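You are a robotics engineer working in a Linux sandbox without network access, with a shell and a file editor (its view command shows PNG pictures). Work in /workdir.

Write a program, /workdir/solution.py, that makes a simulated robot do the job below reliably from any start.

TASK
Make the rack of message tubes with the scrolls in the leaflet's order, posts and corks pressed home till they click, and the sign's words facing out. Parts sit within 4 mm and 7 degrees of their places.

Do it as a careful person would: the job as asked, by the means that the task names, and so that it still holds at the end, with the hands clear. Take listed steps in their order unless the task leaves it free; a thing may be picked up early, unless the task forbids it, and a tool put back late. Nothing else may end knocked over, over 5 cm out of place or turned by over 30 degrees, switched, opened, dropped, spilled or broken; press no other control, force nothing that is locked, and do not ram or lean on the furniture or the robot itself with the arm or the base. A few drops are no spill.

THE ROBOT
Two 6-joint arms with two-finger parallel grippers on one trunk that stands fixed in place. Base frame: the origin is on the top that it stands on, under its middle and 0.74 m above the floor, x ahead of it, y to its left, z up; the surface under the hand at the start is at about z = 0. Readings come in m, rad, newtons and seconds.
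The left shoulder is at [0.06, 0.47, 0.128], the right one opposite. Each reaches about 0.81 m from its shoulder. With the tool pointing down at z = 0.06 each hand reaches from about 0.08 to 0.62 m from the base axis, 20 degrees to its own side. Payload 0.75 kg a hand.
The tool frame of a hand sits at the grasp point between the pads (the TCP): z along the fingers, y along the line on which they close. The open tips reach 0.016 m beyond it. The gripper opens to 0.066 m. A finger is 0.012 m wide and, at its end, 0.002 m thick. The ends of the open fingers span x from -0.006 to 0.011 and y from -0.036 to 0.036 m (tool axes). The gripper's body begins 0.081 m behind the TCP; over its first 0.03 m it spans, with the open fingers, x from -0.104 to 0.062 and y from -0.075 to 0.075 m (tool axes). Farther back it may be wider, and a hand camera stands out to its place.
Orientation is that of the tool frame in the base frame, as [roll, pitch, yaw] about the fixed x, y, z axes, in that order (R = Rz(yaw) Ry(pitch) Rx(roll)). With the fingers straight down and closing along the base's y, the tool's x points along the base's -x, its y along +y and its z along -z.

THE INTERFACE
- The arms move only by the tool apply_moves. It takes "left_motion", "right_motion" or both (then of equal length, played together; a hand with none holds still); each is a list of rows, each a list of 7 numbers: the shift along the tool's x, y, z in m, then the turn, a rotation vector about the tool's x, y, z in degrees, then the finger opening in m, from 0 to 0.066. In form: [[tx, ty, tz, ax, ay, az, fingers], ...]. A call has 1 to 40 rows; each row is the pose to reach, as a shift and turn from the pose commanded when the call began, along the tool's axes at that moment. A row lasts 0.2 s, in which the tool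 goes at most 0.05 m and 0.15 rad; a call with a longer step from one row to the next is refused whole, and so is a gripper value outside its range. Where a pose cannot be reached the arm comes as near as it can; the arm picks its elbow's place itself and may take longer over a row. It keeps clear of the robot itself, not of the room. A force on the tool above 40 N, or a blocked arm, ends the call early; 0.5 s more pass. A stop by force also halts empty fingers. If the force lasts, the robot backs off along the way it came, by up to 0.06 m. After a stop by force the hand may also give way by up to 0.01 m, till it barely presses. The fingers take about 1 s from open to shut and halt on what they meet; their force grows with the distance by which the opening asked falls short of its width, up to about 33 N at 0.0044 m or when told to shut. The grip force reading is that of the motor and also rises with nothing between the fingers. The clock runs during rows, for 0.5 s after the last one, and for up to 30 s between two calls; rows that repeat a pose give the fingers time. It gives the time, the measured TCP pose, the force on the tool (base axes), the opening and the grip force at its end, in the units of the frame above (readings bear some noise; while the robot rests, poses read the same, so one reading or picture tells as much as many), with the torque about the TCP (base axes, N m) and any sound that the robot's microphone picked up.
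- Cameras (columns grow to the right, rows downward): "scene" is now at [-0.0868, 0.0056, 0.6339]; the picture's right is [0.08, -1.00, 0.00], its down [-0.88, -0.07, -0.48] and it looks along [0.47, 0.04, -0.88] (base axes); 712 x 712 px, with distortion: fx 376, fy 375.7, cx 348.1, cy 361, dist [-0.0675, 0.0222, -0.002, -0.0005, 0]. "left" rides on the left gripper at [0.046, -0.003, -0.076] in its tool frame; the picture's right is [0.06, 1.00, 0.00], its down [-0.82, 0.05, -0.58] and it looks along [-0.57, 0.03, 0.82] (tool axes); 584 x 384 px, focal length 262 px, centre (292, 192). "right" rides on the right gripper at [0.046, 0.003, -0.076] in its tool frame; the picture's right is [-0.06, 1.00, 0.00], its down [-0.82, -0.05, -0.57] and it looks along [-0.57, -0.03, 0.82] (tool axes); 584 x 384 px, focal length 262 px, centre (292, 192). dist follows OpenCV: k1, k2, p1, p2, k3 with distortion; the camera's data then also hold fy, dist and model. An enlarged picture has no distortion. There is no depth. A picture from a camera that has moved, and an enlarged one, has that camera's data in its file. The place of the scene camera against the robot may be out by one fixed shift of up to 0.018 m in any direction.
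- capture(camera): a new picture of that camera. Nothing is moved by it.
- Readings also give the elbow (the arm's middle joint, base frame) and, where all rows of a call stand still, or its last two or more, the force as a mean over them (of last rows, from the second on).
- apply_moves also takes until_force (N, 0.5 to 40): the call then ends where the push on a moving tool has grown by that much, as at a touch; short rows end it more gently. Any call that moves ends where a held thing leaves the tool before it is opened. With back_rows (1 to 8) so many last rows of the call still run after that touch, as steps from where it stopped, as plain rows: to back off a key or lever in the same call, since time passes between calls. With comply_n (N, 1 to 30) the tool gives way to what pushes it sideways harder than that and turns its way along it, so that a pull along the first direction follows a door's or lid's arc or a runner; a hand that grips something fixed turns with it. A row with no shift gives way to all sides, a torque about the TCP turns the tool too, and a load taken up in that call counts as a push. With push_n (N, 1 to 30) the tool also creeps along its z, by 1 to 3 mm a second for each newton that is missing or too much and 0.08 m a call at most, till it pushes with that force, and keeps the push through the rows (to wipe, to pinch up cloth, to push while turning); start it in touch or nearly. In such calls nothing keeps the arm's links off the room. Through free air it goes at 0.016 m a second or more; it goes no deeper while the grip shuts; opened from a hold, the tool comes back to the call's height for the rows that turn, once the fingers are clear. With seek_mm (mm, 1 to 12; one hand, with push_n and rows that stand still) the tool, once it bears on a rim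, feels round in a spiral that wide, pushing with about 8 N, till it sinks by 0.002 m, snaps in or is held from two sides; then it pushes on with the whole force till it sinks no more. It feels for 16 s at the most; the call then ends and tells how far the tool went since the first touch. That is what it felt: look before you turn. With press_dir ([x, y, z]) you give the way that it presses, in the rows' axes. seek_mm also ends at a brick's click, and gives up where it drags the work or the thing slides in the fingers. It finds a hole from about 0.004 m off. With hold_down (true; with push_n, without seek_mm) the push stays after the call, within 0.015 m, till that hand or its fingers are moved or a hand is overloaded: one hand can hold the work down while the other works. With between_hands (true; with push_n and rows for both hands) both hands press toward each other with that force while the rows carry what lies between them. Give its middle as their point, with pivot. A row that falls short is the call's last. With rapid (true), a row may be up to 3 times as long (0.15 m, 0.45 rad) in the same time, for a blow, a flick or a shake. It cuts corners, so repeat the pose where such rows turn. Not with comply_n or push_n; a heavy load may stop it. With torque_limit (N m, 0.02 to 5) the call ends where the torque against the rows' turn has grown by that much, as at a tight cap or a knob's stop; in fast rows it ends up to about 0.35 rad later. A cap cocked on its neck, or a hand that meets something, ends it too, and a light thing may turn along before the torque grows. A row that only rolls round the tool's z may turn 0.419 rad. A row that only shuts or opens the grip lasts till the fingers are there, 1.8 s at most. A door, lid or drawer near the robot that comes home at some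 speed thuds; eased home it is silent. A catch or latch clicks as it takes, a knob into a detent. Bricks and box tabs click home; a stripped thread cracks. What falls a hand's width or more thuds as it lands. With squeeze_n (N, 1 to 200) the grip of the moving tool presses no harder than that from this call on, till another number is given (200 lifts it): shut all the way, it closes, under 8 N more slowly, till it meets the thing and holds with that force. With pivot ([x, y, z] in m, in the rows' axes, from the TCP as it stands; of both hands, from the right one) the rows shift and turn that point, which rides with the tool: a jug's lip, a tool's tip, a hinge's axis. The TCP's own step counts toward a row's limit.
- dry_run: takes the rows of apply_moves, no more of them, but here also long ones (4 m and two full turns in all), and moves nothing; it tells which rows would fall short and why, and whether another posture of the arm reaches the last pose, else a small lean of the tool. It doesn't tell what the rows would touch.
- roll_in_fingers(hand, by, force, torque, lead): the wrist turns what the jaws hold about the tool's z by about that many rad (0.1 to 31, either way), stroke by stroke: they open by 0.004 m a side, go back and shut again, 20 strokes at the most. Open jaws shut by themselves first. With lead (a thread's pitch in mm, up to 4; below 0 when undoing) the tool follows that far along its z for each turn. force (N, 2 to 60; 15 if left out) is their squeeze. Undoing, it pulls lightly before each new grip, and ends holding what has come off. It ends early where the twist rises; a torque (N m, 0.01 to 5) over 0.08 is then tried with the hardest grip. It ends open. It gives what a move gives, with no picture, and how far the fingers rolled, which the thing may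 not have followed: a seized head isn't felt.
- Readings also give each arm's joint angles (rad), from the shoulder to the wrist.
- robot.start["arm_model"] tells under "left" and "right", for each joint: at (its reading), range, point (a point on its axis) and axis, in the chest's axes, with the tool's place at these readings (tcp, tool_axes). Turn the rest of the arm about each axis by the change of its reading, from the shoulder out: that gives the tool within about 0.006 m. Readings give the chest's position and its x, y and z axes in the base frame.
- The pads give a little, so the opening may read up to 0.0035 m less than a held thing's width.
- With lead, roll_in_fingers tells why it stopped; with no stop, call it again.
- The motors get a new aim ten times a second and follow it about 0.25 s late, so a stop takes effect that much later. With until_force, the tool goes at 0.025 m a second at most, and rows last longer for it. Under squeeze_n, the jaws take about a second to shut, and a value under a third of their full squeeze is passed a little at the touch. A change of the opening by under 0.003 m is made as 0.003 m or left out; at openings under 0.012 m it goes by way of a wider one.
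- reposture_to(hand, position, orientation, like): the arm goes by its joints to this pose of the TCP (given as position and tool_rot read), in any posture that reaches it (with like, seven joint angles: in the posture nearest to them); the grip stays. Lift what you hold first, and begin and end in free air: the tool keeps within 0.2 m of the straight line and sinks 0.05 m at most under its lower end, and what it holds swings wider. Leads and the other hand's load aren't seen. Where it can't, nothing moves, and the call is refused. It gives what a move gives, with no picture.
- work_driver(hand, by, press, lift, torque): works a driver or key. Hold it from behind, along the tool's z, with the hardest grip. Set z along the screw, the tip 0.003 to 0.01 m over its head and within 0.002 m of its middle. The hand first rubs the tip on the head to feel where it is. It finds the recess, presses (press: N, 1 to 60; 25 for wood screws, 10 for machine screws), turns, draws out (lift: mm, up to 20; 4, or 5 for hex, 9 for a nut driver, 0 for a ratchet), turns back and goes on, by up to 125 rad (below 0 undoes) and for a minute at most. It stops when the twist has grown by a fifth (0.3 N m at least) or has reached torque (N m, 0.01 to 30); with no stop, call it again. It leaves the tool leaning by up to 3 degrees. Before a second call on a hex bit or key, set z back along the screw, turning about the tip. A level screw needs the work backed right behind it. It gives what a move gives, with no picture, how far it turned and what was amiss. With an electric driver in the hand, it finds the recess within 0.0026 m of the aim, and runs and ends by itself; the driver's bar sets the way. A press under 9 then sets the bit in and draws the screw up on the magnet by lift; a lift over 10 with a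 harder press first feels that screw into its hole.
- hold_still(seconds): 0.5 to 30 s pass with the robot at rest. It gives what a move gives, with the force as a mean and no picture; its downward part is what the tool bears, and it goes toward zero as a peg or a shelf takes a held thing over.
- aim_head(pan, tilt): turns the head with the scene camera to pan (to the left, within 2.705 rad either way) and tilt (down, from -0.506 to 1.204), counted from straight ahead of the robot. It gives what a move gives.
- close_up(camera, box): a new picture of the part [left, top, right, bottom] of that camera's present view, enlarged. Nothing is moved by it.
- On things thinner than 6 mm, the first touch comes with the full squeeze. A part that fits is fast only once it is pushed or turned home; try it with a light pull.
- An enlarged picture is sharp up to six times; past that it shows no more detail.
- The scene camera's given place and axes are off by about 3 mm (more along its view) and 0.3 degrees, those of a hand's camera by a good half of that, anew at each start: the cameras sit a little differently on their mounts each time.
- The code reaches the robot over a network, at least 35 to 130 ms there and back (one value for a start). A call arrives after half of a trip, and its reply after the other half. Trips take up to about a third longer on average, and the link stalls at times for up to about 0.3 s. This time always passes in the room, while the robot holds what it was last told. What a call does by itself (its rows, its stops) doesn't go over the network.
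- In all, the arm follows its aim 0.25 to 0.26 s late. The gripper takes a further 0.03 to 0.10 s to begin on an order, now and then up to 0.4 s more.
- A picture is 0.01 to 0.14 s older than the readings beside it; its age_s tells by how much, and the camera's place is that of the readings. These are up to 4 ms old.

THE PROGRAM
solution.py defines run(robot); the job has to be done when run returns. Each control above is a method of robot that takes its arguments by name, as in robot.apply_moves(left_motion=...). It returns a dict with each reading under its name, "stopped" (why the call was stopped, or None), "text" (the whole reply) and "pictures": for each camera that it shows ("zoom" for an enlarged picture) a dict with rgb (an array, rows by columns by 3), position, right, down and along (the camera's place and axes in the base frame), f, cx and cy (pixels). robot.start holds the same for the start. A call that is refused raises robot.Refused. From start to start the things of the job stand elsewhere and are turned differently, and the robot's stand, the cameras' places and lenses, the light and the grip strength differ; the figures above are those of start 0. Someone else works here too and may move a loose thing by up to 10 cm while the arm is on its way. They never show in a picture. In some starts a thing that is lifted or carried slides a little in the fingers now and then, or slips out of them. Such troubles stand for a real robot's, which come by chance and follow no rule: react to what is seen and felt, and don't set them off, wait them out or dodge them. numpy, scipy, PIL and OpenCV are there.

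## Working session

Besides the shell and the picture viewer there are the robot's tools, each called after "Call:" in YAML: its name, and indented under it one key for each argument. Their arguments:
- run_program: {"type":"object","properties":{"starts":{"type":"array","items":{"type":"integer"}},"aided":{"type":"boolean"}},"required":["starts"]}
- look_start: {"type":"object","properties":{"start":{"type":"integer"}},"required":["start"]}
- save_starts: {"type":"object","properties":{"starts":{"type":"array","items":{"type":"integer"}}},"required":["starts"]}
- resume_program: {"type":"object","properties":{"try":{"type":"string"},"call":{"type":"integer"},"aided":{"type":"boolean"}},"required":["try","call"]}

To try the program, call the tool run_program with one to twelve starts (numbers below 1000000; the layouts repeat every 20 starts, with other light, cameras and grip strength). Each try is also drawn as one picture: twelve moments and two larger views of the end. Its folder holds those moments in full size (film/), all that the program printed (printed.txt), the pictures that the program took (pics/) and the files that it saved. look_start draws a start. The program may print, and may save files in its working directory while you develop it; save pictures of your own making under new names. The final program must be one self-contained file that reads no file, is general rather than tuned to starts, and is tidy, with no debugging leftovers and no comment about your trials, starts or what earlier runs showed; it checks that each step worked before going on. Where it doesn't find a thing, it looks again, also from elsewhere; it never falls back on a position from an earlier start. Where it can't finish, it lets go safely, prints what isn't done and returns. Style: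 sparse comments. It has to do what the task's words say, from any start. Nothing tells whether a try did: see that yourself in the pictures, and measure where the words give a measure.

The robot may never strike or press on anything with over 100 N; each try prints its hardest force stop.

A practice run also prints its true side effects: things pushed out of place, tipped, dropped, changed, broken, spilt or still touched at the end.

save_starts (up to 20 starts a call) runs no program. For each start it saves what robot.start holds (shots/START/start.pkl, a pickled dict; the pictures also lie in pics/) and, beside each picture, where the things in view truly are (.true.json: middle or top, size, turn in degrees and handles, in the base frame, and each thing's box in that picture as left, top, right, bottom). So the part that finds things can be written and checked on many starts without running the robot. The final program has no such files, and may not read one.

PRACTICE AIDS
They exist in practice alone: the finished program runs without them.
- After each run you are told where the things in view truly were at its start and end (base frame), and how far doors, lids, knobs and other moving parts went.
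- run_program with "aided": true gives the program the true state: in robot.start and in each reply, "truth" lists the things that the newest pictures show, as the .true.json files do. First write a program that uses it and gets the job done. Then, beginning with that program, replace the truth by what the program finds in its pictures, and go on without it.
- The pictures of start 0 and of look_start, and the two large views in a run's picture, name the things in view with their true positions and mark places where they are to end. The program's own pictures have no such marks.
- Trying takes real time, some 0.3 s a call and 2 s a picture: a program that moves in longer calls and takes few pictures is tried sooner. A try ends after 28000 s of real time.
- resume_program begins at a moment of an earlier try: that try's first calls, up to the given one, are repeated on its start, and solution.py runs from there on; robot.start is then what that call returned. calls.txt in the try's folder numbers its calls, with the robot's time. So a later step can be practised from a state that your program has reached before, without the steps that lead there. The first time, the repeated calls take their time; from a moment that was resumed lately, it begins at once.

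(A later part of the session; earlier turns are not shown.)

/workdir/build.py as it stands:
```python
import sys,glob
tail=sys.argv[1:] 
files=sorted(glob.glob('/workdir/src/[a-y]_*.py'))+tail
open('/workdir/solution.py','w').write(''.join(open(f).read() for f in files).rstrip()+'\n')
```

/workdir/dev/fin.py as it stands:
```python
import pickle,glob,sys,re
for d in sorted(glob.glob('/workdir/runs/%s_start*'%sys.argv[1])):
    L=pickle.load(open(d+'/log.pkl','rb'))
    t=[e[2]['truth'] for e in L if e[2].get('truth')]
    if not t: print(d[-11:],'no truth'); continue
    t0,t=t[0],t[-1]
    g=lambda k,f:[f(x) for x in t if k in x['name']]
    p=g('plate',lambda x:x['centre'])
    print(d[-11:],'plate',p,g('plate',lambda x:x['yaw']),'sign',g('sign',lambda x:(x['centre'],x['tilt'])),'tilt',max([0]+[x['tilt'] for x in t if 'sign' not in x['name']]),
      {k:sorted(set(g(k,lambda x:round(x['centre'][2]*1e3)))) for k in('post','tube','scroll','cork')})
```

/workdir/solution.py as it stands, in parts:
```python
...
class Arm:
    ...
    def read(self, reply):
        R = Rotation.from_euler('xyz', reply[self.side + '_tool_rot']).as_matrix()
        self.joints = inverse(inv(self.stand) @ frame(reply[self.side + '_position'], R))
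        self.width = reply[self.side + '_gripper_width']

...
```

Call:
run_program:
  starts: [418,424,425,426,427,429,438,443]
  aided: true

```text
start 418: the program ran to its end; ended at 906 s after 658 calls; force stops 0; side effects: none; picture: runs/091_start418/film.png
truly, at the start (base frame, m): rack top plate middle [0.22, 0.015, 0.021], turned -90.0 degrees; message tube middle [0.434, 0.363, 0.053], turned 150.0 degrees; pink message scroll middle [0.387, -0.292, 0.046], turned -90.0 degrees; message tube middle [0.29, 0.307, 0.053], turned 58.0 degrees; yellow message scroll middle [0.387, -0.151, 0.046], turned -90.0 degrees; message tube middle [0.352, 0.27, 0.053], turned 57.0 degrees; green message scroll middle [0.387, -0.339, 0.046], turned -90.0 degrees; message tube middle [0.305, 0.182, 0.053], turned 116.0 degrees; blue message scroll middle [0.387, -0.198, 0.046], turned -90.0 degrees; message tube middle [0.428, 0.216, 0.053], turned 106.0 degrees; purple message scroll middle [0.387, -0.245, 0.046], turned -90.0 degrees; rack sign middle [0.22, -0.225, 0.025], turned -90.0 degrees; rack post middle [0.146, 0.306, 0.016], turned 143.0 degrees; rack post middle [0.167, 0.052, 0.019], turned -165.0 degrees; cork stopper middle [0.379, 0.425, 0.011], turned 48.0 degrees; cork stopper middle [0.269, 0.251, 0.021], turned -124.0 degrees
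truly, at the end (base frame, m): rack top plate middle [0.341, 0.015, 0.069], turned -89.0 degrees; message tube middle [0.34, 0.094, 0.063], turned 100.0 degrees; pink message scroll middle [0.341, 0.096, 0.057], turned -60.0 degrees; message tube middle [0.34, 0.014, 0.063], turned 18.0 degrees; yellow message scroll middle [0.341, 0.054, 0.057], turned -58.0 degrees; message tube middle [0.34, 0.054, 0.063], turned 29.0 degrees; green message scroll middle [0.34, 0.015, 0.057], turned -31.0 degrees; message tube middle [0.341, -0.065, 0.063], turned 107.0 degrees; blue message scroll middle [0.338, -0.024, 0.057], turned -86.0 degrees; message tube middle [0.341, -0.025, 0.063], turned 78.0 degrees; purple message scroll middle [0.34, -0.065, 0.057], turned -93.0 degrees; rack sign middle [0.307, 0.014, 0.035], turned -89.0 degrees; rack post middle [0.339, 0.125, 0.051], turned -6.0 degrees; rack post middle [0.342, -0.095, 0.051], turned 137.0 degrees; cork stopper middle [0.34, 0.054, 0.107], turned 58.0 degrees; cork stopper middle [0.34, 0.094, 0.107], turned -143.0 degrees

start 424: the program ran to its end; ended at 1045 s after 707 calls; force stops 0; side effects: none; picture: runs/091_start424/film.png
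truly, at the start (base frame, m): rack top plate middle [0.27, 0.015, 0.021], turned -90.0 degrees; message tube middle [0.504, 0.314, 0.053], turned 117.0 degrees; pink message scroll middle [0.437, -0.292, 0.046], turned -90.0 degrees; message tube middle [0.507, 0.378, 0.053], turned 131.0 degrees; yellow message scroll middle [0.437, -0.151, 0.046], turned -90.0 degrees; message tube middle [0.371, 0.402, 0.053], turned 47.0 degrees; green message scroll middle [0.437, -0.339, 0.046], turned -90.0 degrees; message tube middle [0.364, 0.181, 0.053], turned 140.0 degrees; blue message scroll middle [0.437, -0.198, 0.046], turned -90.0 degrees; message tube middle [0.452, -0.049, 0.053], turned -169.0 degrees; purple message scroll middle [0.437, -0.245, 0.046], turned -90.0 degrees; rack sign middle [0.27, -0.225, 0.025], turned -90.0 degrees; rack post middle [0.17, 0.212, 0.009], turned 139.0 degrees; rack post middle [0.183, 0.287, 0.009], turned 159.0 degrees; cork stopper middle [0.479, 0.271, 0.021], turned 178.0 degrees; cork stopper middle [0.434, 0.431, 0.013], turned -179.0 degrees
truly, at the end (base frame, m): rack top plate middle [0.388, 0.015, 0.069], turned -90.0 degrees; message tube middle [0.387, 0.095, 0.063], turned 66.0 degrees; pink message scroll middle [0.388, 0.094, 0.057], turned 60.0 degrees; message tube middle [0.386, 0.055, 0.063], turned 90.0 degrees; yellow message scroll middle [0.385, 0.057, 0.057], turned -59.0 degrees; message tube middle [0.388, -0.025, 0.063], turned -4.0 degrees; green message scroll middle [0.386, 0.015, 0.057], turned -44.0 degrees; message tube middle [0.387, 0.015, 0.063], turned 120.0 degrees; blue message scroll middle [0.388, -0.025, 0.057], turned -48.0 degrees; message tube middle [0.387, -0.065,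 0.063], turned -169.0 degrees; purple message scroll middle [0.385, -0.066, 0.057], turned -80.0 degrees; rack sign middle [0.354, 0.016, 0.035], turned -90.0 degrees; rack post middle [0.388, -0.095, 0.051], turned -66.0 degrees; rack post middle [0.387, 0.125, 0.051], turned -115.0 degrees; cork stopper middle [0.386, 0.055, 0.107], turned 119.0 degrees; cork stopper middle [0.387, -0.065, 0.107], turned 24.0 degrees
setback: the post is not where it was

start 425: the program ran to its end; ended at 950 s after 675 calls; force stops 0; side effects: none; picture: runs/091_start425/film.png
truly, at the start (base frame, m): rack top plate middle [0.27, 0.015, 0.021], turned -90.0 degrees; message tube middle [0.383, 0.396, 0.053], turned 10.0 degrees; pink message scroll middle [0.437, -0.292, 0.046], turned -90.0 degrees; message tube middle [0.33, 0.369, 0.053], turned 66.0 degrees; yellow message scroll middle [0.437, -0.151, 0.046], turned -90.0 degrees; message tube middle [0.576, 0.407, 0.012], turned 90.0 degrees; green message scroll middle [0.437, -0.339, 0.046], turned -90.0 degrees; message tube middle [0.51, 0.091, 0.053], turned -80.0 degrees; blue message scroll middle [0.437, -0.198, 0.046], turned -90.0 degrees; message tube middle [0.503, 0.008, 0.053], turned 88.0 degrees; purple message scroll middle [0.437, -0.245, 0.046], turned -90.0 degrees; rack sign middle [0.27, -0.225, 0.025], turned -90.0 degrees; rack post middle [0.187, 0.238, 0.011], turned 122.0 degrees; rack post middle [0.224, 0.316, 0.019], turned 138.0 degrees; cork stopper middle [0.353, 0.259, 0.021], turned 104.0 degrees; cork stopper middle [0.394, 0.329, 0.021], turned 34.0 degrees
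truly, at the end (base frame, m): rack top plate middle [0.388, 0.014, 0.069], turned -90.0 degrees; message tube middle [0.388, 0.014, 0.063], turned -41.0 degrees; pink message scroll middle [0.39, 0.094, 0.057], turned -53.0 degrees; message tube middle [0.388, -0.026, 0.063], turned 26.0 degrees; yellow message scroll middle [0.389, 0.054, 0.057], turned -60.0 degrees; message tube middle [0.388, 0.093, 0.063], turned 39.0 degrees; green message scroll middle [0.39, 0.014, 0.057], turned -47.0 degrees; message tube middle [0.388, -0.066, 0.063], turned -99.0 degrees; blue message scroll middle [0.39, -0.027, 0.057], turned -40.0 degrees; message tube middle [0.388, 0.054, 0.063], turned 79.0 degrees; purple message scroll middle [0.389, -0.066, 0.057], turned -80.0 degrees; rack sign middle [0.354, 0.014, 0.035], turned -90.0 degrees; rack post middle [0.388, -0.096, 0.051], turned 24.0 degrees; rack post middle [0.388, 0.124, 0.051], turned 56.0 degrees; cork stopper middle [0.388, 0.093, 0.107], turned 63.0 degrees; cork stopper middle [0.388, 0.054, 0.107], turned -26.0 degrees

start 426: the program ran to its end; ended at 1065 s after 736 calls; force stops 0; side effects: none; picture: runs/091_start426/film.png
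truly, at the start (base frame, m): rack top plate middle [0.27, 0.015, 0.021], turned -90.0 degrees; message tube middle [0.336, 0.277, 0.053], turned -102.0 degrees; pink message scroll middle [0.437, -0.292, 0.046], turned -90.0 degrees; message tube middle [0.412, 0.465, 0.012], turned -5.0 degrees; yellow message scroll middle [0.437, -0.151, 0.046], turned -90.0 degrees; message tube middle [0.519, 0.317, 0.053], turned -158.0 degrees; green message scroll middle [0.437, -0.339, 0.046], turned -90.0 degrees; message tube middle [0.493, 0.193, 0.053], turned -62.0 degrees; blue message scroll middle [0.437, -0.198, 0.046], turned -90.0 degrees; message tube middle [0.458, -0.016, 0.053], turned 51.0 degrees; purple message scroll middle [0.437, -0.245, 0.046], turned -90.0 degrees; rack sign middle [0.27, -0.225, 0.025], turned -90.0 degrees; rack post middle [0.184, -0.057, 0.009], turned -178.0 degrees; rack post middle [0.179, 0.008, 0.009], turned 44.0 degrees; cork stopper middle [0.508, 0.264, 0.021], turned -102.0 degrees; cork stopper middle [0.337, 0.432, 0.013], turned -180.0 degrees
truly, at the end (base frame, m): rack top plate middle [0.389, 0.014, 0.069], turned -90.0 degrees; message tube middle [0.388, 0.015, 0.063], turned -132.0 degrees; pink message scroll middle [0.39, 0.096, 0.057], turned -54.0 degrees; message tube middle [0.388, 0.096, 0.063], turned 150.0 degrees; yellow message scroll middle [0.388, 0.057, 0.057], turned -58.0 degrees; message tube middle [0.388, -0.025, 0.063], turned 172.0 degrees; green message scroll middle [0.389, 0.017, 0.057], turned -49.0 degrees; message tube middle [0.388, 0.055, 0.063], turned -83.0 degrees; blue message scroll middle [0.389, -0.025, 0.057], turned -47.0 degrees; message tube middle [0.389, -0.065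, 0.063], turned 49.0 degrees; purple message scroll middle [0.389, -0.065, 0.057], turned -70.0 degrees; rack sign middle [0.354, 0.015, 0.035], turned -90.0 degrees; rack post middle [0.388, -0.095, 0.051], turned 175.0 degrees; rack post middle [0.388, 0.125, 0.051], turned -98.0 degrees; cork stopper middle [0.388, 0.096, 0.107], turned -142.0 degrees; cork stopper middle [0.389, -0.065, 0.107], turned -65.0 degrees
setback: the tube is not where it was

start 427: the program ran to its end; ended at 1035 s after 727 calls; force stops 0; side effects: none; picture: runs/091_start427/film.png
truly, at the start (base frame, m): rack top plate middle [0.27, 0.015, 0.021], turned -90.0 degrees; message tube middle [0.339, 0.27, 0.053], turned -133.0 degrees; pink message scroll middle [0.437, -0.292, 0.046], turned -90.0 degrees; message tube middle [0.52, 0.361, 0.053], turned -81.0 degrees; yellow message scroll middle [0.437, -0.151, 0.046], turned -90.0 degrees; message tube middle [0.316, 0.362, 0.053], turned -112.0 degrees; green message scroll middle [0.437, -0.339, 0.046], turned -90.0 degrees; message tube middle [0.437, 0.225, 0.056], turned -90.0 degrees; blue message scroll middle [0.437, -0.198, 0.046], turned -90.0 degrees; message tube middle [0.502, -0.125, 0.053], turned -70.0 degrees; purple message scroll middle [0.437, -0.245, 0.046], turned -90.0 degrees; rack sign middle [0.27, -0.225, 0.025], turned -90.0 degrees; rack post middle [0.25, 0.367, 0.019], turned -153.0 degrees; rack post middle [0.2, 0.294, 0.017], turned 146.0 degrees; cork stopper middle [0.476, 0.279, 0.021], turned 155.0 degrees; cork stopper middle [0.567, 0.274, 0.011], turned 63.0 degrees
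truly, at the end (base frame, m): rack top plate middle [0.388, 0.015, 0.069], turned -90.0 degrees; message tube middle [0.387, 0.015, 0.063], turned -154.0 degrees; pink message scroll middle [0.388, 0.095, 0.057], turned 60.0 degrees; message tube middle [0.388, -0.025, 0.063], turned -131.0 degrees; yellow message scroll middle [0.386, 0.056, 0.057], turned -51.0 degrees; message tube middle [0.388, 0.095, 0.063], turned -153.0 degrees; green message scroll middle [0.387, 0.016, 0.057], turned -54.0 degrees; message tube middle [0.388, 0.055, 0.063], turned -120.0 degrees; blue message scroll middle [0.387, -0.025, 0.057], turned -48.0 degrees; message tube middle [0.388, -0.065, 0.063], turned -58.0 degrees; purple message scroll middle [0.388, -0.065, 0.057], turned -81.0 degrees; rack sign middle [0.354, 0.014, 0.035], turned -90.0 degrees; rack post middle [0.388, -0.095, 0.051], turned 131.0 degrees; rack post middle [0.387, 0.125, 0.051], turned -96.0 degrees; cork stopper middle [0.388, 0.055, 0.107], turned 95.0 degrees; cork stopper middle [0.388, -0.065, 0.107], turned 123.0 degrees

start 429: the program ran to its end; ended at 961 s after 697 calls; force stops 0; side effects: none; picture: runs/091_start429/film.png
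truly, at the start (base frame, m): rack top plate middle [0.27, 0.015, 0.021], turned -90.0 degrees; message tube middle [0.577, 0.259, 0.012], turned -95.0 degrees; pink message scroll middle [0.437, -0.292, 0.046], turned -90.0 degrees; message tube middle [0.32, 0.429, 0.043], turned -52.0 degrees; yellow message scroll middle [0.437, -0.151, 0.046], turned -90.0 degrees; message tube middle [0.583, 0.329, 0.012], turned 90.0 degrees; green message scroll middle [0.437, -0.339, 0.046], turned -90.0 degrees; message tube middle [0.508, 0.199, 0.053], turned 150.0 degrees; blue message scroll middle [0.437, -0.198, 0.046], turned -90.0 degrees; message tube middle [0.398, 0.204, 0.053], turned 42.0 degrees; purple message scroll middle [0.437, -0.245, 0.046], turned -90.0 degrees; rack sign middle [0.27, -0.225, 0.025], turned -90.0 degrees; rack post middle [0.167, 0.254, 0.009], turned 170.0 degrees; rack post middle [0.258, 0.315, 0.019], turned 58.0 degrees; cork stopper middle [0.363, 0.317, 0.021], turned 38.0 degrees; cork stopper middle [0.325, 0.271, 0.021], turned 105.0 degrees
truly, at the end (base frame, m): rack top plate middle [0.389, 0.016, 0.069], turned -90.0 degrees; message tube middle [0.388, 0.095, 0.063], turned 139.0 degrees; pink message scroll middle [0.388, 0.096, 0.057], turned -44.0 degrees; message tube middle [0.387, 0.016, 0.063], turned -97.0 degrees; yellow message scroll middle [0.388, 0.057, 0.057], turned -61.0 degrees; message tube middle [0.388, 0.056, 0.063], turned -41.0 degrees; green message scroll middle [0.389, 0.018, 0.057], turned -46.0 degrees; message tube middle [0.389, -0.025, 0.063], turned 120.0 degrees; blue message scroll middle [0.389, -0.024, 0.057], turned -55.0 degrees; message tube middle [0.388, -0.065, 0.063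], turned 21.0 degrees; purple message scroll middle [0.388, -0.066, 0.057], turned -82.0 degrees; rack sign middle [0.354, 0.015, 0.035], turned -90.0 degrees; rack post middle [0.388, 0.125, 0.051], turned 7.0 degrees; rack post middle [0.388, -0.095, 0.051], turned 139.0 degrees; cork stopper middle [0.388, 0.095, 0.107], turned 10.0 degrees; cork stopper middle [0.388, 0.056, 0.107], turned 85.0 degrees

start 438: the program ran to its end; ended at 949 s after 658 calls; force stops 0; side effects: none; picture: runs/091_start438/film.png
truly, at the start (base frame, m): rack top plate middle [0.22, 0.015, 0.021], turned -90.0 degrees; message tube middle [0.434, 0.363, 0.053], turned 150.0 degrees; pink message scroll middle [0.387, -0.292, 0.046], turned -90.0 degrees; message tube middle [0.29, 0.307, 0.053], turned 58.0 degrees; yellow message scroll middle [0.387, -0.151, 0.046], turned -90.0 degrees; message tube middle [0.352, 0.27, 0.053], turned 57.0 degrees; green message scroll middle [0.387, -0.339, 0.046], turned -90.0 degrees; message tube middle [0.305, 0.182, 0.053], turned 116.0 degrees; blue message scroll middle [0.387, -0.198, 0.046], turned -90.0 degrees; message tube middle [0.428, 0.216, 0.053], turned 106.0 degrees; purple message scroll middle [0.387, -0.245, 0.046], turned -90.0 degrees; rack sign middle [0.22, -0.225, 0.025], turned -90.0 degrees; rack post middle [0.146, 0.307, 0.016], turned 143.0 degrees; rack post middle [0.167, 0.052, 0.019], turned -165.0 degrees; cork stopper middle [0.379, 0.425, 0.011], turned 48.0 degrees; cork stopper middle [0.269, 0.251, 0.021], turned -124.0 degrees
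truly, at the end (base frame, m): rack top plate middle [0.339, 0.016, 0.069], turned -90.0 degrees; message tube middle [0.339, 0.094, 0.063], turned 100.0 degrees; pink message scroll middle [0.338, 0.093, 0.057], turned -60.0 degrees; message tube middle [0.338, 0.015, 0.063], turned 29.0 degrees; yellow message scroll middle [0.337, 0.055, 0.057], turned -60.0 degrees; message tube middle [0.339, 0.056, 0.063], turned 27.0 degrees; green message scroll middle [0.338, 0.016, 0.057], turned -56.0 degrees; message tube middle [0.338, -0.065, 0.063], turned 116.0 degrees; blue message scroll middle [0.337, -0.024, 0.057], turned -88.0 degrees; message tube middle [0.339, -0.024, 0.063], turned 82.0 degrees; purple message scroll middle [0.337, -0.066, 0.057], turned -94.0 degrees; rack sign middle [0.305, 0.016, 0.035], turned -90.0 degrees; rack post middle [0.338, 0.125, 0.051], turned -15.0 degrees; rack post middle [0.339, -0.095, 0.051], turned 136.0 degrees; cork stopper middle [0.339, 0.056, 0.107], turned 57.0 degrees; cork stopper middle [0.339, 0.094, 0.107], turned -132.0 degrees

start 443: the program ran to its end; ended at 1060 s after 724 calls; force stops 0; side effects: none; picture: runs/091_start443/film.png
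truly, at the start (base frame, m): rack top plate middle [0.27, 0.015, 0.021], turned -90.0 degrees; message tube middle [0.491, 0.413, 0.053], turned 81.0 degrees; pink message scroll middle [0.437, -0.292, 0.046], turned -90.0 degrees; message tube middle [0.584, 0.303, 0.012], turned 84.0 degrees; yellow message scroll middle [0.437, -0.151, 0.046], turned -90.0 degrees; message tube middle [0.325, 0.308, 0.053], turned -26.0 degrees; green message scroll middle [0.437, -0.339, 0.046], turned -90.0 degrees; message tube middle [0.49, 0.114, 0.053], turned -2.0 degrees; blue message scroll middle [0.437, -0.198, 0.046], turned -90.0 degrees; message tube middle [0.447, 0.119, 0.053], turned -109.0 degrees; purple message scroll middle [0.437, -0.245, 0.046], turned -90.0 degrees; rack sign middle [0.27, -0.225, 0.025], turned -90.0 degrees; rack post middle [0.214, 0.102, 0.019], turned -5.0 degrees; rack post middle [0.237, 0.319, 0.019], turned -140.0 degrees; cork stopper middle [0.346, 0.376, 0.021], turned -38.0 degrees; cork stopper middle [0.392, 0.29, 0.021], turned 95.0 degrees
truly, at the end (base frame, m): rack top plate middle [0.389, 0.015, 0.069], turned -90.0 degrees; message tube middle [0.389, 0.014, 0.063], turned 38.0 degrees; pink message scroll middle [0.389, 0.094, 0.057], turned 61.0 degrees; message tube middle [0.389, 0.055, 0.063], turned -43.0 degrees; yellow message scroll middle [0.39, 0.055, 0.057], turned -53.0 degrees; message tube middle [0.388, -0.065, 0.063], turned -56.0 degrees; green message scroll middle [0.392, 0.013, 0.057], turned -55.0 degrees; message tube middle [0.388, 0.095, 0.063], turned -24.0 degrees; blue message scroll middle [0.39, -0.026, 0.057], turned -42.0 degrees; message tube middle [0.39, -0.025, 0.063],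 turned -131.0 degrees; purple message scroll middle [0.39, -0.067, 0.057], turned -81.0 degrees; rack sign middle [0.355, 0.016, 0.035], turned -90.0 degrees; rack post middle [0.389, 0.125, 0.051], turned -92.0 degrees; rack post middle [0.389, -0.095, 0.051], turned 63.0 degrees; cork stopper middle [0.388, 0.095, 0.107], turned -69.0 degrees; cork stopper middle [0.389, 0.014, 0.107], turned 38.0 degrees
setback: no tube is to be seen
```

```bash
cd /workdir; python3 dev/fin.py 091 | cut -c1-260; for s in 424 426 443; do echo == $s; grep -B4 -A0 -E "SETBACK" runs/091_start$s/notes.txt | cut -c1-150;  grep SURVEY runs/091_start$s/notes.txt | cut -c1-330; done
```

```text
91_start418 plate [[0.341, 0.015, 0.069]] [-89.0] sign [([0.307, 0.014, 0.035], 0)] tilt 0 {'post': [51], 'tube': [63], 'scroll': [57], 'cork': [107]}
91_start424 plate [[0.388, 0.015, 0.069]] [-90.0] sign [([0.354, 0.016, 0.035], 0)] tilt 0 {'post': [51], 'tube': [63], 'scroll': [57], 'cork': [107]}
91_start425 plate [[0.388, 0.014, 0.069]] [-90.0] sign [([0.354, 0.014, 0.035], 0)] tilt 0 {'post': [51], 'tube': [63], 'scroll': [57], 'cork': [107]}
91_start426 plate [[0.389, 0.014, 0.069]] [-90.0] sign [([0.354, 0.015, 0.035], 0)] tilt 0 {'post': [51], 'tube': [63], 'scroll': [57], 'cork': [107]}
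91_start427 plate [[0.388, 0.015, 0.069]] [-90.0] sign [([0.354, 0.014, 0.035], 0)] tilt 0 {'post': [51], 'tube': [63], 'scroll': [57], 'cork': [107]}
91_start429 plate [[0.389, 0.016, 0.069]] [-90.0] sign [([0.354, 0.015, 0.035], 0)] tilt 0 {'post': [51], 'tube': [63], 'scroll': [57], 'cork': [107]}
91_start438 plate [[0.339, 0.016, 0.069]] [-90.0] sign [([0.305, 0.016, 0.035], 0)] tilt 0 {'post': [51], 'tube': [63], 'scroll': [57], 'cork': [107]}
91_start443 plate [[0.389, 0.015, 0.069]] [-90.0] sign [([0.355, 0.016, 0.035], 0)] tilt 0 {'post': [51], 'tube': [63], 'scroll': [57], 'cork': [107]}
== 424
[40] PLAN post cost 5.45 left from [-181.6  272.1    8.4] up -0.0 pitch 60 (array([-130.,  180.,   10.]), 1) cpu 1.4
[45]   fit post r7 [  6.1  -2.5  -0.5  -7.2   2.8 -10. ] 0.0807 
[45]   fit post r7 [ 6.3 -2.5 -0.6  4.  -1.6  5.7] 0.144 
[45] ENDS post up -0.0 0.0967 0.0335 
[45] SETBACK the post is not where it was
--
[593] PLAN cork cost 7.93 left from [ 68.5 423.7  12.5] up 0.0 pitch 60 (array([ -30., -180.,   10.]), 1) cpu 1.5
[598]   fit cork r7 [-0.3  0.7  0.1  1.1  0.3 17.9] 0.577 unlocated
[598]   fit cork r7 [ 0.1  0.6  0.   0.7  0.4 23.4] 0.271 unlocated
[598] ENDS cork up 0.0 0.337 0.406 
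[598] SETBACK the cork lies otherwise than it seemed
[40] SURVEY t[ 87 -64  52]:1.07 t[  6 387  53]:0.98 t[142 363  53]:0.95 t[ -1 166  53]:0.94 t[139 299  53]:0.93 p[-194  198    8]:1.26 p[-182  272    8]:1.26 c[114 256  20]:1.36 c[111  19  20]:1.36 c[140 157  20]:1.30 c[ 147 -361   20]:1.27 c[ 69 424  12]:1.08
[83] SURVEY t[ 87 -64  53]:1.07 t[  6 387  53]:0.98 t[142 363  53]:0.95 t[ -1 166  53]:0.94 t[139 299  52]:0.93 p[-195  197    9]:1.26 c[114 256  20]:1.36 c[111  19  20]:1.36 c[140 157  20]:1.30 c[ 147 -361   20]:1.27 c[ 68 424  13]:1.08 p[-230  298    9]:1.04
== 426
[261] PLAN tube cost 4.8 left from [ 46.7 441.2  18.9] up -0.2 pitch -55 goal cpu 1.2
[265]   fit tube r7 [  -0.6  -11.8    4.1 -107.1   -1.6  -62. ] 0.268 unlocated
[265]   fit tube r7 [ -0.2  -8.7   3.1 -82.3  -4.2 -63.3] 0.272 unlocated
[265] ENDS tube up -0.3 0.364 0.172 
[265] SETBACK the tube is not where it was
[40] SURVEY t[-29 262  53]:1.07 t[ 93 -31  52]:0.93 t[129 178  52]:0.93 t[ 47 441  19]:0.81 t[153 301  54]:0.74 p[-181  -72    9]:1.01 p[-186   -7    8]:0.97 c[143 249  20]:1.36 c[81 59 20]:1.34 c[ 122 -191   20]:1.30 c[  78 -392   20]:1.28 c[-28 416  13]:1.00
[303] SURVEY c[143 249  20]:1.36 c[81 59 21]:1.34 c[ 121 -191   21]:1.30 c[  78 -392   20]:1.28 c[-28 416  12]:1.00 t[ 48 451  12]:0.76
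== 443
[295]   fit tube r6 [  -0.4   -0.8   -0.3 -106.2  -23.6    8.4] 0.4 
[295]   fit tube r6 [  -0.2   -0.8    1.3 -113.   -68.5    9.2] 0.276 
[295] INSPECT tube 1 -0.649
[295] STEP 9 tube 0.08
[295] SETBACK no tube is to be seen
[40] SURVEY t[-40 293  53]:1.11 t[126 398  53]:0.99 t[ 82 104  52]:0.94 t[221 289  11]:0.90 t[125  99  52]:0.71 p[-128  303   19]:1.21 p[-151   87   19]:1.19 c[ 16 177  21]:1.34 c[-19 361  20]:1.30 c[131   8  20]:1.30 c[ 27 275  20]:1.30 c[   2 -410   10]:1.19
[333] SURVEY c[ 16 177  21]:1.34 c[-19 360  20]:1.30 c[131   8  20]:1.30 c[ 26 274  21]:1.30 c[   2 -410   11]:1.19 t[125  99  52]:1.03
```

Call:
run_program:
  starts: [430,432,433,435,436,439,441,442]
  aided: true

```text
start 430: the program ran to its end; ended at 870 s after 635 calls; force stops 0; side effects: none; picture: runs/092_start430/film.png
truly, at the start (base frame, m): rack top plate middle [0.27, 0.015, 0.021], turned -90.0 degrees; message tube middle [0.376, 0.286, 0.053], turned -69.0 degrees; pink message scroll middle [0.437, -0.292, 0.046], turned -90.0 degrees; message tube middle [0.362, 0.401, 0.053], turned 125.0 degrees; yellow message scroll middle [0.437, -0.151, 0.046], turned -90.0 degrees; message tube middle [0.501, 0.343, 0.053], turned 25.0 degrees; green message scroll middle [0.437, -0.339, 0.046], turned -90.0 degrees; message tube middle [0.473, 0.048, 0.053], turned 146.0 degrees; blue message scroll middle [0.437, -0.198, 0.046], turned -90.0 degrees; message tube middle [0.502, 0.216, 0.053], turned -172.0 degrees; purple message scroll middle [0.437, -0.245, 0.046], turned -90.0 degrees; rack sign middle [0.27, -0.225, 0.025], turned -90.0 degrees; rack post middle [0.213, 0.087, 0.019], turned -114.0 degrees; rack post middle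 [0.248, 0.194, 0.019], turned 115.0 degrees; cork stopper middle [0.487, 0.268, 0.021], turned -96.0 degrees; cork stopper middle [0.501, 0.407, 0.021], turned 124.0 degrees
truly, at the end (base frame, m): rack top plate middle [0.388, 0.016, 0.069], turned -90.0 degrees; message tube middle [0.388, -0.025, 0.063], turned -98.0 degrees; pink message scroll middle [0.389, 0.095, 0.057], turned 62.0 degrees; message tube middle [0.387, 0.095, 0.063], turned 85.0 degrees; yellow message scroll middle [0.388, 0.054, 0.057], turned -61.0 degrees; message tube middle [0.387, 0.055, 0.063], turned -16.0 degrees; green message scroll middle [0.389, 0.015, 0.057], turned -56.0 degrees; message tube middle [0.388, -0.065, 0.063], turned 136.0 degrees; blue message scroll middle [0.389, -0.026, 0.057], turned -42.0 degrees; message tube middle [0.388, 0.016, 0.063], turned 168.0 degrees; purple message scroll middle [0.389, -0.065, 0.057], turned -94.0 degrees; rack sign middle [0.354, 0.014, 0.035], turned -90.0 degrees; rack post middle [0.388, -0.095, 0.051], turned 133.0 degrees; rack post middle [0.387, 0.125, 0.051], turned -32.0 degrees; cork stopper middle [0.387, 0.055, 0.107], turned -159.0 degrees; cork stopper middle [0.387, 0.095, 0.107], turned 84.0 degrees

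start 432: the program ran to its end; ended at 920 s after 673 calls; force stops 0; side effects: none; picture: runs/092_start432/film.png
truly, at the start (base frame, m): rack top plate middle [0.27, 0.015, 0.021], turned -90.0 degrees; message tube middle [0.438, 0.274, 0.056], turned 101.0 degrees; pink message scroll middle [0.437, -0.292, 0.046], turned -90.0 degrees; message tube middle [0.523, 0.33, 0.053], turned 145.0 degrees; yellow message scroll middle [0.437, -0.151, 0.046], turned -90.0 degrees; message tube middle [0.339, 0.376, 0.053], turned -168.0 degrees; green message scroll middle [0.437, -0.339, 0.046], turned -90.0 degrees; message tube middle [0.495, 0.228, 0.053], turned -147.0 degrees; blue message scroll middle [0.437, -0.198, 0.046], turned -90.0 degrees; message tube middle [0.459, 0.123, 0.053], turned -70.0 degrees; purple message scroll middle [0.437, -0.245, 0.046], turned -90.0 degrees; rack sign middle [0.27, -0.225, 0.025], turned -90.0 degrees; rack post middle [0.29, 0.402, 0.019], turned 24.0 degrees; rack post middle [0.289, 0.361, 0.019], turned 34.0 degrees; cork stopper middle [0.486, 0.399, 0.021], turned 122.0 degrees; cork stopper middle [0.4, 0.43, 0.011], turned -146.0 degrees
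truly, at the end (base frame, m): rack top plate middle [0.389, 0.015, 0.069], turned -90.0 degrees; message tube middle [0.389, 0.015, 0.063], turned 89.0 degrees; pink message scroll middle [0.391, 0.095, 0.057], turned 59.0 degrees; message tube middle [0.388, 0.095, 0.063], turned 105.0 degrees; yellow message scroll middle [0.389, 0.056, 0.057], turned -59.0 degrees; message tube middle [0.389, 0.055, 0.063], turned 152.0 degrees; green message scroll middle [0.391, 0.014, 0.057], turned -49.0 degrees; message tube middle [0.389, -0.025, 0.063], turned -177.0 degrees; blue message scroll middle [0.391, -0.025, 0.057], turned -48.0 degrees; message tube middle [0.389, -0.065, 0.063], turned -89.0 degrees; purple message scroll middle [0.389, -0.066, 0.057], turned -70.0 degrees; rack sign middle [0.355, 0.015, 0.035], turned -90.0 degrees; rack post middle [0.388, 0.124, 0.051], turned -104.0 degrees; rack post middle [0.389, -0.096, 0.051], turned 65.0 degrees; cork stopper middle [0.389, 0.055, 0.107], turned 51.0 degrees; cork stopper middle [0.389, 0.015, 0.107], turned -163.0 degrees

start 433: the program ran to its end; ended at 904 s after 656 calls; force stops 0; side effects: none; picture: runs/092_start433/film.png
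truly, at the start (base frame, m): rack top plate middle [0.27, -0.035, 0.021], turned -90.0 degrees; message tube middle [0.512, 0.26, 0.053], turned -117.0 degrees; pink message scroll middle [0.437, -0.342, 0.046], turned -90.0 degrees; message tube middle [0.387, 0.346, 0.053], turned 104.0 degrees; yellow message scroll middle [0.437, -0.201, 0.046], turned -90.0 degrees; message tube middle [0.334, 0.316, 0.053], turned 161.0 degrees; green message scroll middle [0.437, -0.389, 0.046], turned -90.0 degrees; message tube middle [0.498, 0.09, 0.053], turned 21.0 degrees; blue message scroll middle [0.437, -0.248, 0.046], turned -90.0 degrees; message tube middle [0.395, 0.147, 0.053], turned -18.0 degrees; purple message scroll middle [0.437, -0.295, 0.046], turned -90.0 degrees; rack sign middle [0.27, -0.275, 0.025], turned -90.0 degrees; rack post middle [0.31, 0.176, 0.019], turned 72.0 degrees; rack post middle [0.168, -0.063, 0.009], turned 44.0 degrees; cork stopper middle [0.479, 0.36, 0.021], turned 80.0 degrees; cork stopper middle [0.508, 0.211, 0.021], turned 152.0 degrees
truly, at the end (base frame, m): rack top plate middle [0.39, -0.035, 0.069], turned -90.0 degrees; message tube middle [0.389, -0.074, 0.063], turned -168.0 degrees; pink message scroll middle [0.39, 0.045, 0.057], turned -37.0 degrees; message tube middle [0.388, 0.045, 0.063], turned 75.0 degrees; yellow message scroll middle [0.39, 0.004, 0.057], turned -47.0 degrees; message tube middle [0.388, 0.005, 0.063], turned 131.0 degrees; green message scroll middle [0.389, -0.034, 0.057], turned -45.0 degrees; message tube middle [0.39, -0.115, 0.063], turned 11.0 degrees; blue message scroll middle [0.389, -0.075, 0.057], turned -90.0 degrees; message tube middle [0.389, -0.034, 0.063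], turned -39.0 degrees; purple message scroll middle [0.39, -0.115, 0.057], turned -81.0 degrees; rack sign middle [0.355, -0.034, 0.035], turned -90.0 degrees; rack post middle [0.389, 0.075, 0.051], turned -117.0 degrees; rack post middle [0.389, -0.145, 0.051], turned -145.0 degrees; cork stopper middle [0.39, -0.115, 0.107], turned 19.0 degrees; cork stopper middle [0.388, 0.045, 0.107], turned 133.0 degrees

start 435: the program ran to its end; ended at 1002 s after 720 calls; force stops 0; side effects: none; picture: runs/092_start435/film.png
truly, at the start (base frame, m): rack top plate middle [0.27, -0.035, 0.021], turned -90.0 degrees; message tube middle [0.491, 0.279, 0.053], turned 70.0 degrees; pink message scroll middle [0.437, -0.342, 0.046], turned -90.0 degrees; message tube middle [0.333, 0.416, 0.012], turned 0.0 degrees; yellow message scroll middle [0.437, -0.201, 0.046], turned -90.0 degrees; message tube middle [0.506, 0.419, 0.012], turned 177.0 degrees; green message scroll middle [0.437, -0.389, 0.046], turned -90.0 degrees; message tube middle [0.506, 0.08, 0.053], turned 3.0 degrees; blue message scroll middle [0.437, -0.248, 0.046], turned -90.0 degrees; message tube middle [0.346, 0.153, 0.053], turned 57.0 degrees; purple message scroll middle [0.437, -0.295, 0.046], turned -90.0 degrees; rack sign middle [0.27, -0.275, 0.025], turned -90.0 degrees; rack post middle [0.185, 0.257, 0.013], turned -137.0 degrees; rack post middle [0.206, 0.191, 0.019], turned 131.0 degrees; cork stopper middle [0.318, 0.27, 0.021], turned 149.0 degrees; cork stopper middle [0.51, 0.202, 0.021], turned 34.0 degrees
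truly, at the end (base frame, m): rack top plate middle [0.387, -0.036, 0.069], turned -90.0 degrees; message tube middle [0.387, -0.036, 0.063], turned 41.0 degrees; pink message scroll middle [0.387, 0.044, 0.057], turned -36.0 degrees; message tube middle [0.387, 0.004, 0.063], turned -163.0 degrees; yellow message scroll middle [0.388, 0.005, 0.057], turned -71.0 degrees; message tube middle [0.386, 0.044, 0.063], turned 10.0 degrees; green message scroll middle [0.386, -0.037, 0.057], turned -45.0 degrees; message tube middle [0.388, -0.116, 0.063], turned -17.0 degrees; blue message scroll middle [0.386, -0.077, 0.057], turned -100.0 degrees; message tube middle [0.387, -0.076, 0.063], turned -62.0 degrees; purple message scroll middle [0.387, -0.116, 0.057], turned -84.0 degrees; rack sign middle [0.352, -0.036, 0.035], turned -90.0 degrees; rack post middle [0.387, -0.145, 0.051], turned 76.0 degrees; rack post middle [0.386, 0.075, 0.051], turned 75.0 degrees; cork stopper middle [0.386, 0.044, 0.107], turned 130.0 degrees; cork stopper middle [0.387, 0.004, 0.107], turned 4.0 degrees
setback: the tube is not where it was

start 436: the program ran to its end; ended at 979 s after 697 calls; force stops 0; side effects: none; picture: runs/092_start436/film.png
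truly, at the start (base frame, m): rack top plate middle [0.27, -0.035, 0.021], turned -90.0 degrees; message tube middle [0.399, 0.246, 0.053], turned -113.0 degrees; pink message scroll middle [0.437, -0.342, 0.046], turned -90.0 degrees; message tube middle [0.338, 0.271, 0.053], turned 38.0 degrees; yellow message scroll middle [0.437, -0.201, 0.046], turned -90.0 degrees; message tube middle [0.398, 0.427, 0.012], turned 163.0 degrees; green message scroll middle [0.437, -0.389, 0.046], turned -90.0 degrees; message tube middle [0.494, 0.092, 0.053], turned -140.0 degrees; blue message scroll middle [0.437, -0.248, 0.046], turned -90.0 degrees; message tube middle [0.437, 0.125, 0.056], turned -90.0 degrees; purple message scroll middle [0.437, -0.295, 0.046], turned -90.0 degrees; rack sign middle [0.27, -0.275, 0.025], turned -90.0 degrees; rack post middle [0.302, 0.136, 0.019], turned -46.0 degrees; rack post middle [0.168, 0.178, 0.009], turned 179.0 degrees; cork stopper middle [0.478, 0.375, 0.011], turned -115.0 degrees; cork stopper middle [0.371, 0.195, 0.021], turned 17.0 degrees
truly, at the end (base frame, m): rack top plate middle [0.389, -0.034, 0.069], turned -89.0 degrees; message tube middle [0.389, 0.006, 0.063], turned -143.0 degrees; pink message scroll middle [0.388, 0.047, 0.057], turned -43.0 degrees; message tube middle [0.39, -0.034, 0.063], turned 17.0 degrees; yellow message scroll middle [0.39, 0.005, 0.057], turned -69.0 degrees; message tube middle [0.388, 0.046, 0.063], turned 30.0 degrees; green message scroll middle [0.39, -0.035, 0.057], turned -72.0 degrees; message tube middle [0.39, -0.115, 0.063], turned -170.0 degrees; blue message scroll middle [0.389, -0.076, 0.057], turned -74.0 degrees; message tube middle [0.39, -0.074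, 0.063], turned -120.0 degrees; purple message scroll middle [0.388, -0.116, 0.057], turned -80.0 degrees; rack sign middle [0.355, -0.035, 0.035], turned -89.0 degrees; rack post middle [0.39, -0.144, 0.051], turned -104.0 degrees; rack post middle [0.387, 0.076, 0.051], turned 5.0 degrees; cork stopper middle [0.39, -0.074, 0.107], turned -74.0 degrees; cork stopper middle [0.388, 0.046, 0.107], turned -1.0 degrees

start 439: the program ran to its end; ended at 890 s after 648 calls; force stops 0; side effects: none; picture: runs/092_start439/film.png
truly, at the start (base frame, m): rack top plate middle [0.27, 0.015, 0.021], turned -90.0 degrees; message tube middle [0.321, 0.412, 0.053], turned 175.0 degrees; pink message scroll middle [0.437, -0.292, 0.046], turned -90.0 degrees; message tube middle [0.364, 0.253, 0.053], turned 73.0 degrees; yellow message scroll middle [0.437, -0.151, 0.046], turned -90.0 degrees; message tube middle [0.394, 0.316, 0.053], turned 6.0 degrees; green message scroll middle [0.437, -0.339, 0.046], turned -90.0 degrees; message tube middle [0.476, 0.081, 0.053], turned 39.0 degrees; blue message scroll middle [0.437, -0.198, 0.046], turned -90.0 degrees; message tube middle [0.472, 0.128, 0.053], turned 169.0 degrees; purple message scroll middle [0.437, -0.245, 0.046], turned -90.0 degrees; rack sign middle [0.27, -0.225, 0.025], turned -90.0 degrees; rack post middle [0.262, 0.254, 0.019], turned -156.0 degrees; rack post middle [0.226, 0.25, 0.019], turned 0.0 degrees; cork stopper middle [0.521, 0.365, 0.021], turned 136.0 degrees; cork stopper middle [0.502, 0.286, 0.021], turned 18.0 degrees
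truly, at the end (base frame, m): rack top plate middle [0.39, 0.016, 0.069], turned -90.0 degrees; message tube middle [0.388, 0.096, 0.063], turned 134.0 degrees; pink message scroll middle [0.388, 0.096, 0.057], turned 59.0 degrees; message tube middle [0.389, 0.016, 0.063], turned 52.0 degrees; yellow message scroll middle [0.389, 0.058, 0.057], turned -59.0 degrees; message tube middle [0.388, 0.056, 0.063], turned -24.0 degrees; green message scroll middle [0.389, 0.016, 0.057], turned -39.0 degrees; message tube middle [0.389, -0.024, 0.063], turned 28.0 degrees; blue message scroll middle [0.39, -0.022, 0.057], turned -90.0 degrees; message tube middle [0.39, -0.064, 0.063], turned 148.0 degrees; purple message scroll middle [0.389, -0.063, 0.057], turned -101.0 degrees; rack sign middle [0.355, 0.016, 0.035], turned -90.0 degrees; rack post middle [0.389, 0.125, 0.051], turned -58.0 degrees; rack post middle [0.389, -0.095, 0.051], turned 86.0 degrees; cork stopper middle [0.388, 0.096, 0.107], turned 96.0 degrees; cork stopper middle [0.389, 0.056, 0.107], turned -23.0 degrees

start 441: the program ran to its end; ended at 877 s after 663 calls; force stops 0; side effects: none; picture: runs/092_start441/film.png
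truly, at the start (base frame, m): rack top plate middle [0.27, 0.015, 0.021], turned -90.0 degrees; message tube middle [0.371, 0.306, 0.053], turned -169.0 degrees; pink message scroll middle [0.437, -0.292, 0.046], turned -90.0 degrees; message tube middle [0.489, 0.397, 0.053], turned 82.0 degrees; yellow message scroll middle [0.437, -0.151, 0.046], turned -90.0 degrees; message tube middle [0.351, 0.247, 0.053], turned 26.0 degrees; green message scroll middle [0.437, -0.339, 0.046], turned -90.0 degrees; message tube middle [0.483, 0.153, 0.053], turned 164.0 degrees; blue message scroll middle [0.437, -0.198, 0.046], turned -90.0 degrees; message tube middle [0.5, 0.091, 0.053], turned 12.0 degrees; purple message scroll middle [0.437, -0.245, 0.046], turned -90.0 degrees; rack sign middle [0.27, -0.225, 0.025], turned -90.0 degrees; rack post middle [0.277, 0.167, 0.019], turned 40.0 degrees; rack post middle [0.268, 0.213, 0.019], turned 153.0 degrees; cork stopper middle [0.501, 0.347, 0.021], turned 47.0 degrees; cork stopper middle [0.351, 0.386, 0.021], turned 54.0 degrees
truly, at the end (base frame, m): rack top plate middle [0.388, 0.014, 0.069], turned -90.0 degrees; message tube middle [0.388, -0.025, 0.063], turned 160.0 degrees; pink message scroll middle [0.39, 0.095, 0.057], turned 60.0 degrees; message tube middle [0.388, 0.055, 0.063], turned 33.0 degrees; yellow message scroll middle [0.388, 0.056, 0.057], turned -51.0 degrees; message tube middle [0.387, 0.015, 0.063], turned 6.0 degrees; green message scroll middle [0.386, 0.015, 0.057], turned -44.0 degrees; message tube middle [0.388, -0.066, 0.063], turned 145.0 degrees; blue message scroll middle [0.388, -0.026, 0.057], turned -42.0 degrees; message tube middle [0.388, 0.095, 0.063], turned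 1.0 degrees; purple message scroll middle [0.389, -0.067, 0.057], turned -81.0 degrees; rack sign middle [0.354, 0.015, 0.035], turned -90.0 degrees; rack post middle [0.388, 0.125, 0.051], turned -19.0 degrees; rack post middle [0.387, -0.095, 0.051], turned 136.0 degrees; cork stopper middle [0.387, 0.015, 0.107], turned 16.0 degrees; cork stopper middle [0.388, 0.095, 0.107], turned 33.0 degrees

start 442: the program ran to its end; ended at 1029 s after 709 calls; force stops 0; side effects: none; picture: runs/092_start442/film.png
truly, at the start (base frame, m): rack top plate middle [0.27, 0.015, 0.021], turned -90.0 degrees; message tube middle [0.393, 0.255, 0.053], turned 24.0 degrees; pink message scroll middle [0.437, -0.292, 0.046], turned -90.0 degrees; message tube middle [0.493, 0.249, 0.053], turned 39.0 degrees; yellow message scroll middle [0.437, -0.151, 0.046], turned -90.0 degrees; message tube middle [0.379, 0.465, 0.012], turned -1.0 degrees; green message scroll middle [0.437, -0.339, 0.046], turned -90.0 degrees; message tube middle [0.497, 0.142, 0.053], turned -62.0 degrees; blue message scroll middle [0.437, -0.198, 0.046], turned -90.0 degrees; message tube middle [0.483, -0.015, 0.053], turned -2.0 degrees; purple message scroll middle [0.437, -0.245, 0.046], turned -90.0 degrees; rack sign middle [0.27, -0.225, 0.025], turned -90.0 degrees; rack post middle [0.217, -0.036, 0.019], turned -6.0 degrees; rack post middle [0.192, 0.014, 0.014], turned -150.0 degrees; cork stopper middle [0.51, 0.402, 0.021], turned 40.0 degrees; cork stopper middle [0.386, 0.334, 0.021], turned 17.0 degrees
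truly, at the end (base frame, m): rack top plate middle [0.388, 0.015, 0.069], turned -90.0 degrees; message tube middle [0.388, -0.024, 0.063], turned -16.0 degrees; pink message scroll middle [0.39, 0.094, 0.057], turned 60.0 degrees; message tube middle [0.388, 0.016, 0.063], turned -2.0 degrees; yellow message scroll middle [0.39, 0.055, 0.057], turned -59.0 degrees; message tube middle [0.388, 0.095, 0.063], turned -174.0 degrees; green message scroll middle [0.389, 0.016, 0.057], turned -45.0 degrees; message tube middle [0.389, 0.056, 0.063], turned -93.0 degrees; blue message scroll middle [0.389, -0.025, 0.057], turned -119.0 degrees; message tube middle [0.389, -0.066, 0.063], turned -3.0 degrees; purple message scroll middle [0.388, -0.067, 0.057], turned -95.0 degrees; rack sign middle [0.354, 0.015, 0.035], turned -90.0 degrees; rack post middle [0.388, 0.126, 0.051], turned -95.0 degrees; rack post middle [0.388, -0.094, 0.051], turned 105.0 degrees; cork stopper middle [0.388, 0.095, 0.107], turned -9.0 degrees; cork stopper middle [0.389, 0.056, 0.107], turned -23.0 degrees
```

```bash
cd /workdir; python3 dev/fin.py 092 | cut -c1-200; for s in 435; do grep -B4 -A0 -E "SETBACK" runs/092_start$s/notes.txt | cut -c1-150;  grep SURVEY runs/092_start$s/notes.txt | cut -c1-230; done; python3 build.py; cp solution.py dev/sol093.py; cp -r src src_bak_092; wc -l solution.py; awk 'length>120' solution.py | wc -l; grep -n "#" solution.py | grep -v "# -----" | cut -c1-130; python3 - <<'EOF'
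import ast,collections,re
s=open('/workdir/solution.py').read(); t=ast.parse(s)
names=collections.Counter(re.findall(r'[A-Za-z_]\w*',s))
defs=[n.name for n in ast.walk(t) if isinstance(n,(ast.FunctionDef,ast.ClassDef))]+[n.id for n in ast.walk(t) if isinstance(n,ast.Name) and isinstance(n.ctx,ast.Store)]
print('unused',sorted({d for d in defs if names[d]<2}))
EOF
head -22 solution.py
```

```text
92_start430 plate [[0.388, 0.016, 0.069]] [-90.0] sign [([0.354, 0.014, 0.035], 0)] tilt 0 {'post': [51], 'tube': [63], 'scroll': [57], 'cork': [107]}
92_start432 plate [[0.389, 0.015, 0.069]] [-90.0] sign [([0.355, 0.015, 0.035], 0)] tilt 0 {'post': [51], 'tube': [63], 'scroll': [57], 'cork': [107]}
92_start433 plate [[0.39, -0.035, 0.069]] [-90.0] sign [([0.355, -0.034, 0.035], 0)] tilt 0 {'post': [51], 'tube': [63], 'scroll': [57], 'cork': [107]}
92_start435 plate [[0.387, -0.036, 0.069]] [-90.0] sign [([0.352, -0.036, 0.035], 0)] tilt 0 {'post': [51], 'tube': [63], 'scroll': [57], 'cork': [107]}
92_start436 plate [[0.389, -0.034, 0.069]] [-89.0] sign [([0.355, -0.035, 0.035], 0)] tilt 0 {'post': [51], 'tube': [63], 'scroll': [57], 'cork': [107]}
92_start439 plate [[0.39, 0.016, 0.069]] [-90.0] sign [([0.355, 0.016, 0.035], 0)] tilt 0 {'post': [51], 'tube': [63], 'scroll': [57], 'cork': [107]}
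92_start441 plate [[0.388, 0.014, 0.069]] [-90.0] sign [([0.354, 0.015, 0.035], 0)] tilt 0 {'post': [51], 'tube': [63], 'scroll': [57], 'cork': [107]}
92_start442 plate [[0.388, 0.015, 0.069]] [-90.0] sign [([0.354, 0.015, 0.035], 0)] tilt 0 {'post': [51], 'tube': [63], 'scroll': [57], 'cork': [107]}
[179] PLAN tube cost 2.08 left from [125.6 313.8  52.9] up 1.0 pitch 42 goal cpu 0.5
[183]   fit tube r7 [-0.7  0.7 -1.2  0.2  1.5 -0. ] 0.312 unlocated
[183]   fit tube r7 [ 0.5  0.5 -0.  -0.3 -0.3  0. ] 0.266 unlocated
[183] ENDS tube up 1.0 0.15 0.145 
[183] SETBACK the tube is not where it was
[40] SURVEY t[-19 188  52]:1.12 t[126 314  53]:0.96 t[142 115  52]:0.88 t[141 454  13]:0.85 t[-32 450  13]:0.79 p[-180  292   12]:1.32 p[-160  226   21]:1.27 c[-47 305  20]:1.37 c[145 237  20]:1.36 c[ 137 -213   20]:1.34 c[   6 -3
[222] SURVEY t[-19 188  52]:1.12 t[141 454  13]:0.85 t[-32 451  13]:0.79 c[-47 305  20]:1.37 c[144 237  20]:1.36 c[ 137 -213   20]:1.34 c[   6 -379   20]:1.33 c[ 30 216  20]:1.17 t[126 314  52]:1.00
2300 solution.py
0
31:# A fit that breaks down on a poor picture counts as a setback too.
134:# A solid is (radius or box half sizes, bottom, top); a hole is (x, y, radius) in the top face.
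158:# The turns that leave a thing's outline nearly as it was.
304:# The step in red, green and blue from the mat to what lies beside or on it.
499:        # The lines of both directions have to agree.
524:# A cork may lie on its cap's rim alone, or aslant with its plug down too.
526:# A long part that has fallen may lie with one end up on a block, or on top of it.
529:# Glass shows weaker edges and colour than the other parts.
565:        # The closing bridges the white band round it.
684:            # A part of like colour at its end makes a thing seem shifted lengthwise.
798:    # Each end shows as an ellipse that reaches so far along the tube; the tube itself may lie a little shifted.
936:# By how much a joint trails its aim: from friction, and for each metre of the hand's lever.
942:# Points on the fingers' rail, the camera, the hand's overhang and the wrist.
950:# Spread of the errors in the joint readings, the shoulder's place, and the camera's place and turn.
1213:# The height on a thing that is gripped, and the tool's z at which that point lies.
1216:# The height that is gripped where the fingers come from the thing's foot.
1218:# The tool's z at which the axis lies where the fingers come from the side.
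1224:# A lying part may be gripped askew where room is short; the closing fingers turn it straight.
1227:# With the elbow straighter than this, the joints' friction reads as a force that may stop the arm.
1229:# By how much the middle of a route may go up, and in toward the shoulder.
1364:    # On its stand, the plate leaves room for a deeper grip.
1402:# The robot's trunk and its arms' feet, in its own frame: x, y, radius, top.
1405:# Footprints of the wall at the table's right end, and of what is kept beyond its left end.
1412:# Where on the leaflet its fifth picture shows the scrolls' upper ends.
1415:# Places of the left hand over the mat (x, y, azimuth, tilt) from which its camera surveys it.
1686:    # A tube's ends look alike to the hand's camera.
1706:            # Glass on the bare table has faint edges, but a clear colour.
1750:    # Gripped askew, the part's far end may have swung under something.
1859:# At this lean the far side of the fingers is upright, and clear of the plate.
1862:# How much it matters that the hand is upright.
1864:# A part that is off by more than this is gripped anew.
1924:    # Pecks that stop short of the opening show where the joints come to rest.
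1988:            # The wrist yields sideways under the push; left so, it would drag the base along.
2067:    # A miss turns the sign in the fingers, so each peck needs a new look.
2168:        # A sign that leans toward the camera looks sunken.
unused ['__call__']
"""Builds the rack of message tubes that the leaflet shows.

All poses are in the frame of the cutting mat (origin on the table under its middle). The mat's
printed grid tells where each camera truly is, and the hand cameras so calibrate the arms.
"""
import copy
import itertools

import cv2
import numpy as np
from numpy.linalg import inv, norm
from scipy.optimize import linear_sum_assignment
from scipy.spatial.transform import Rotation

UP = np.array([0.0, 0.0, 1.0])
DEG = np.pi / 180


class Setback(Exception):
    """Something didn't go as planned; a new look and a new try may mend it."""
```

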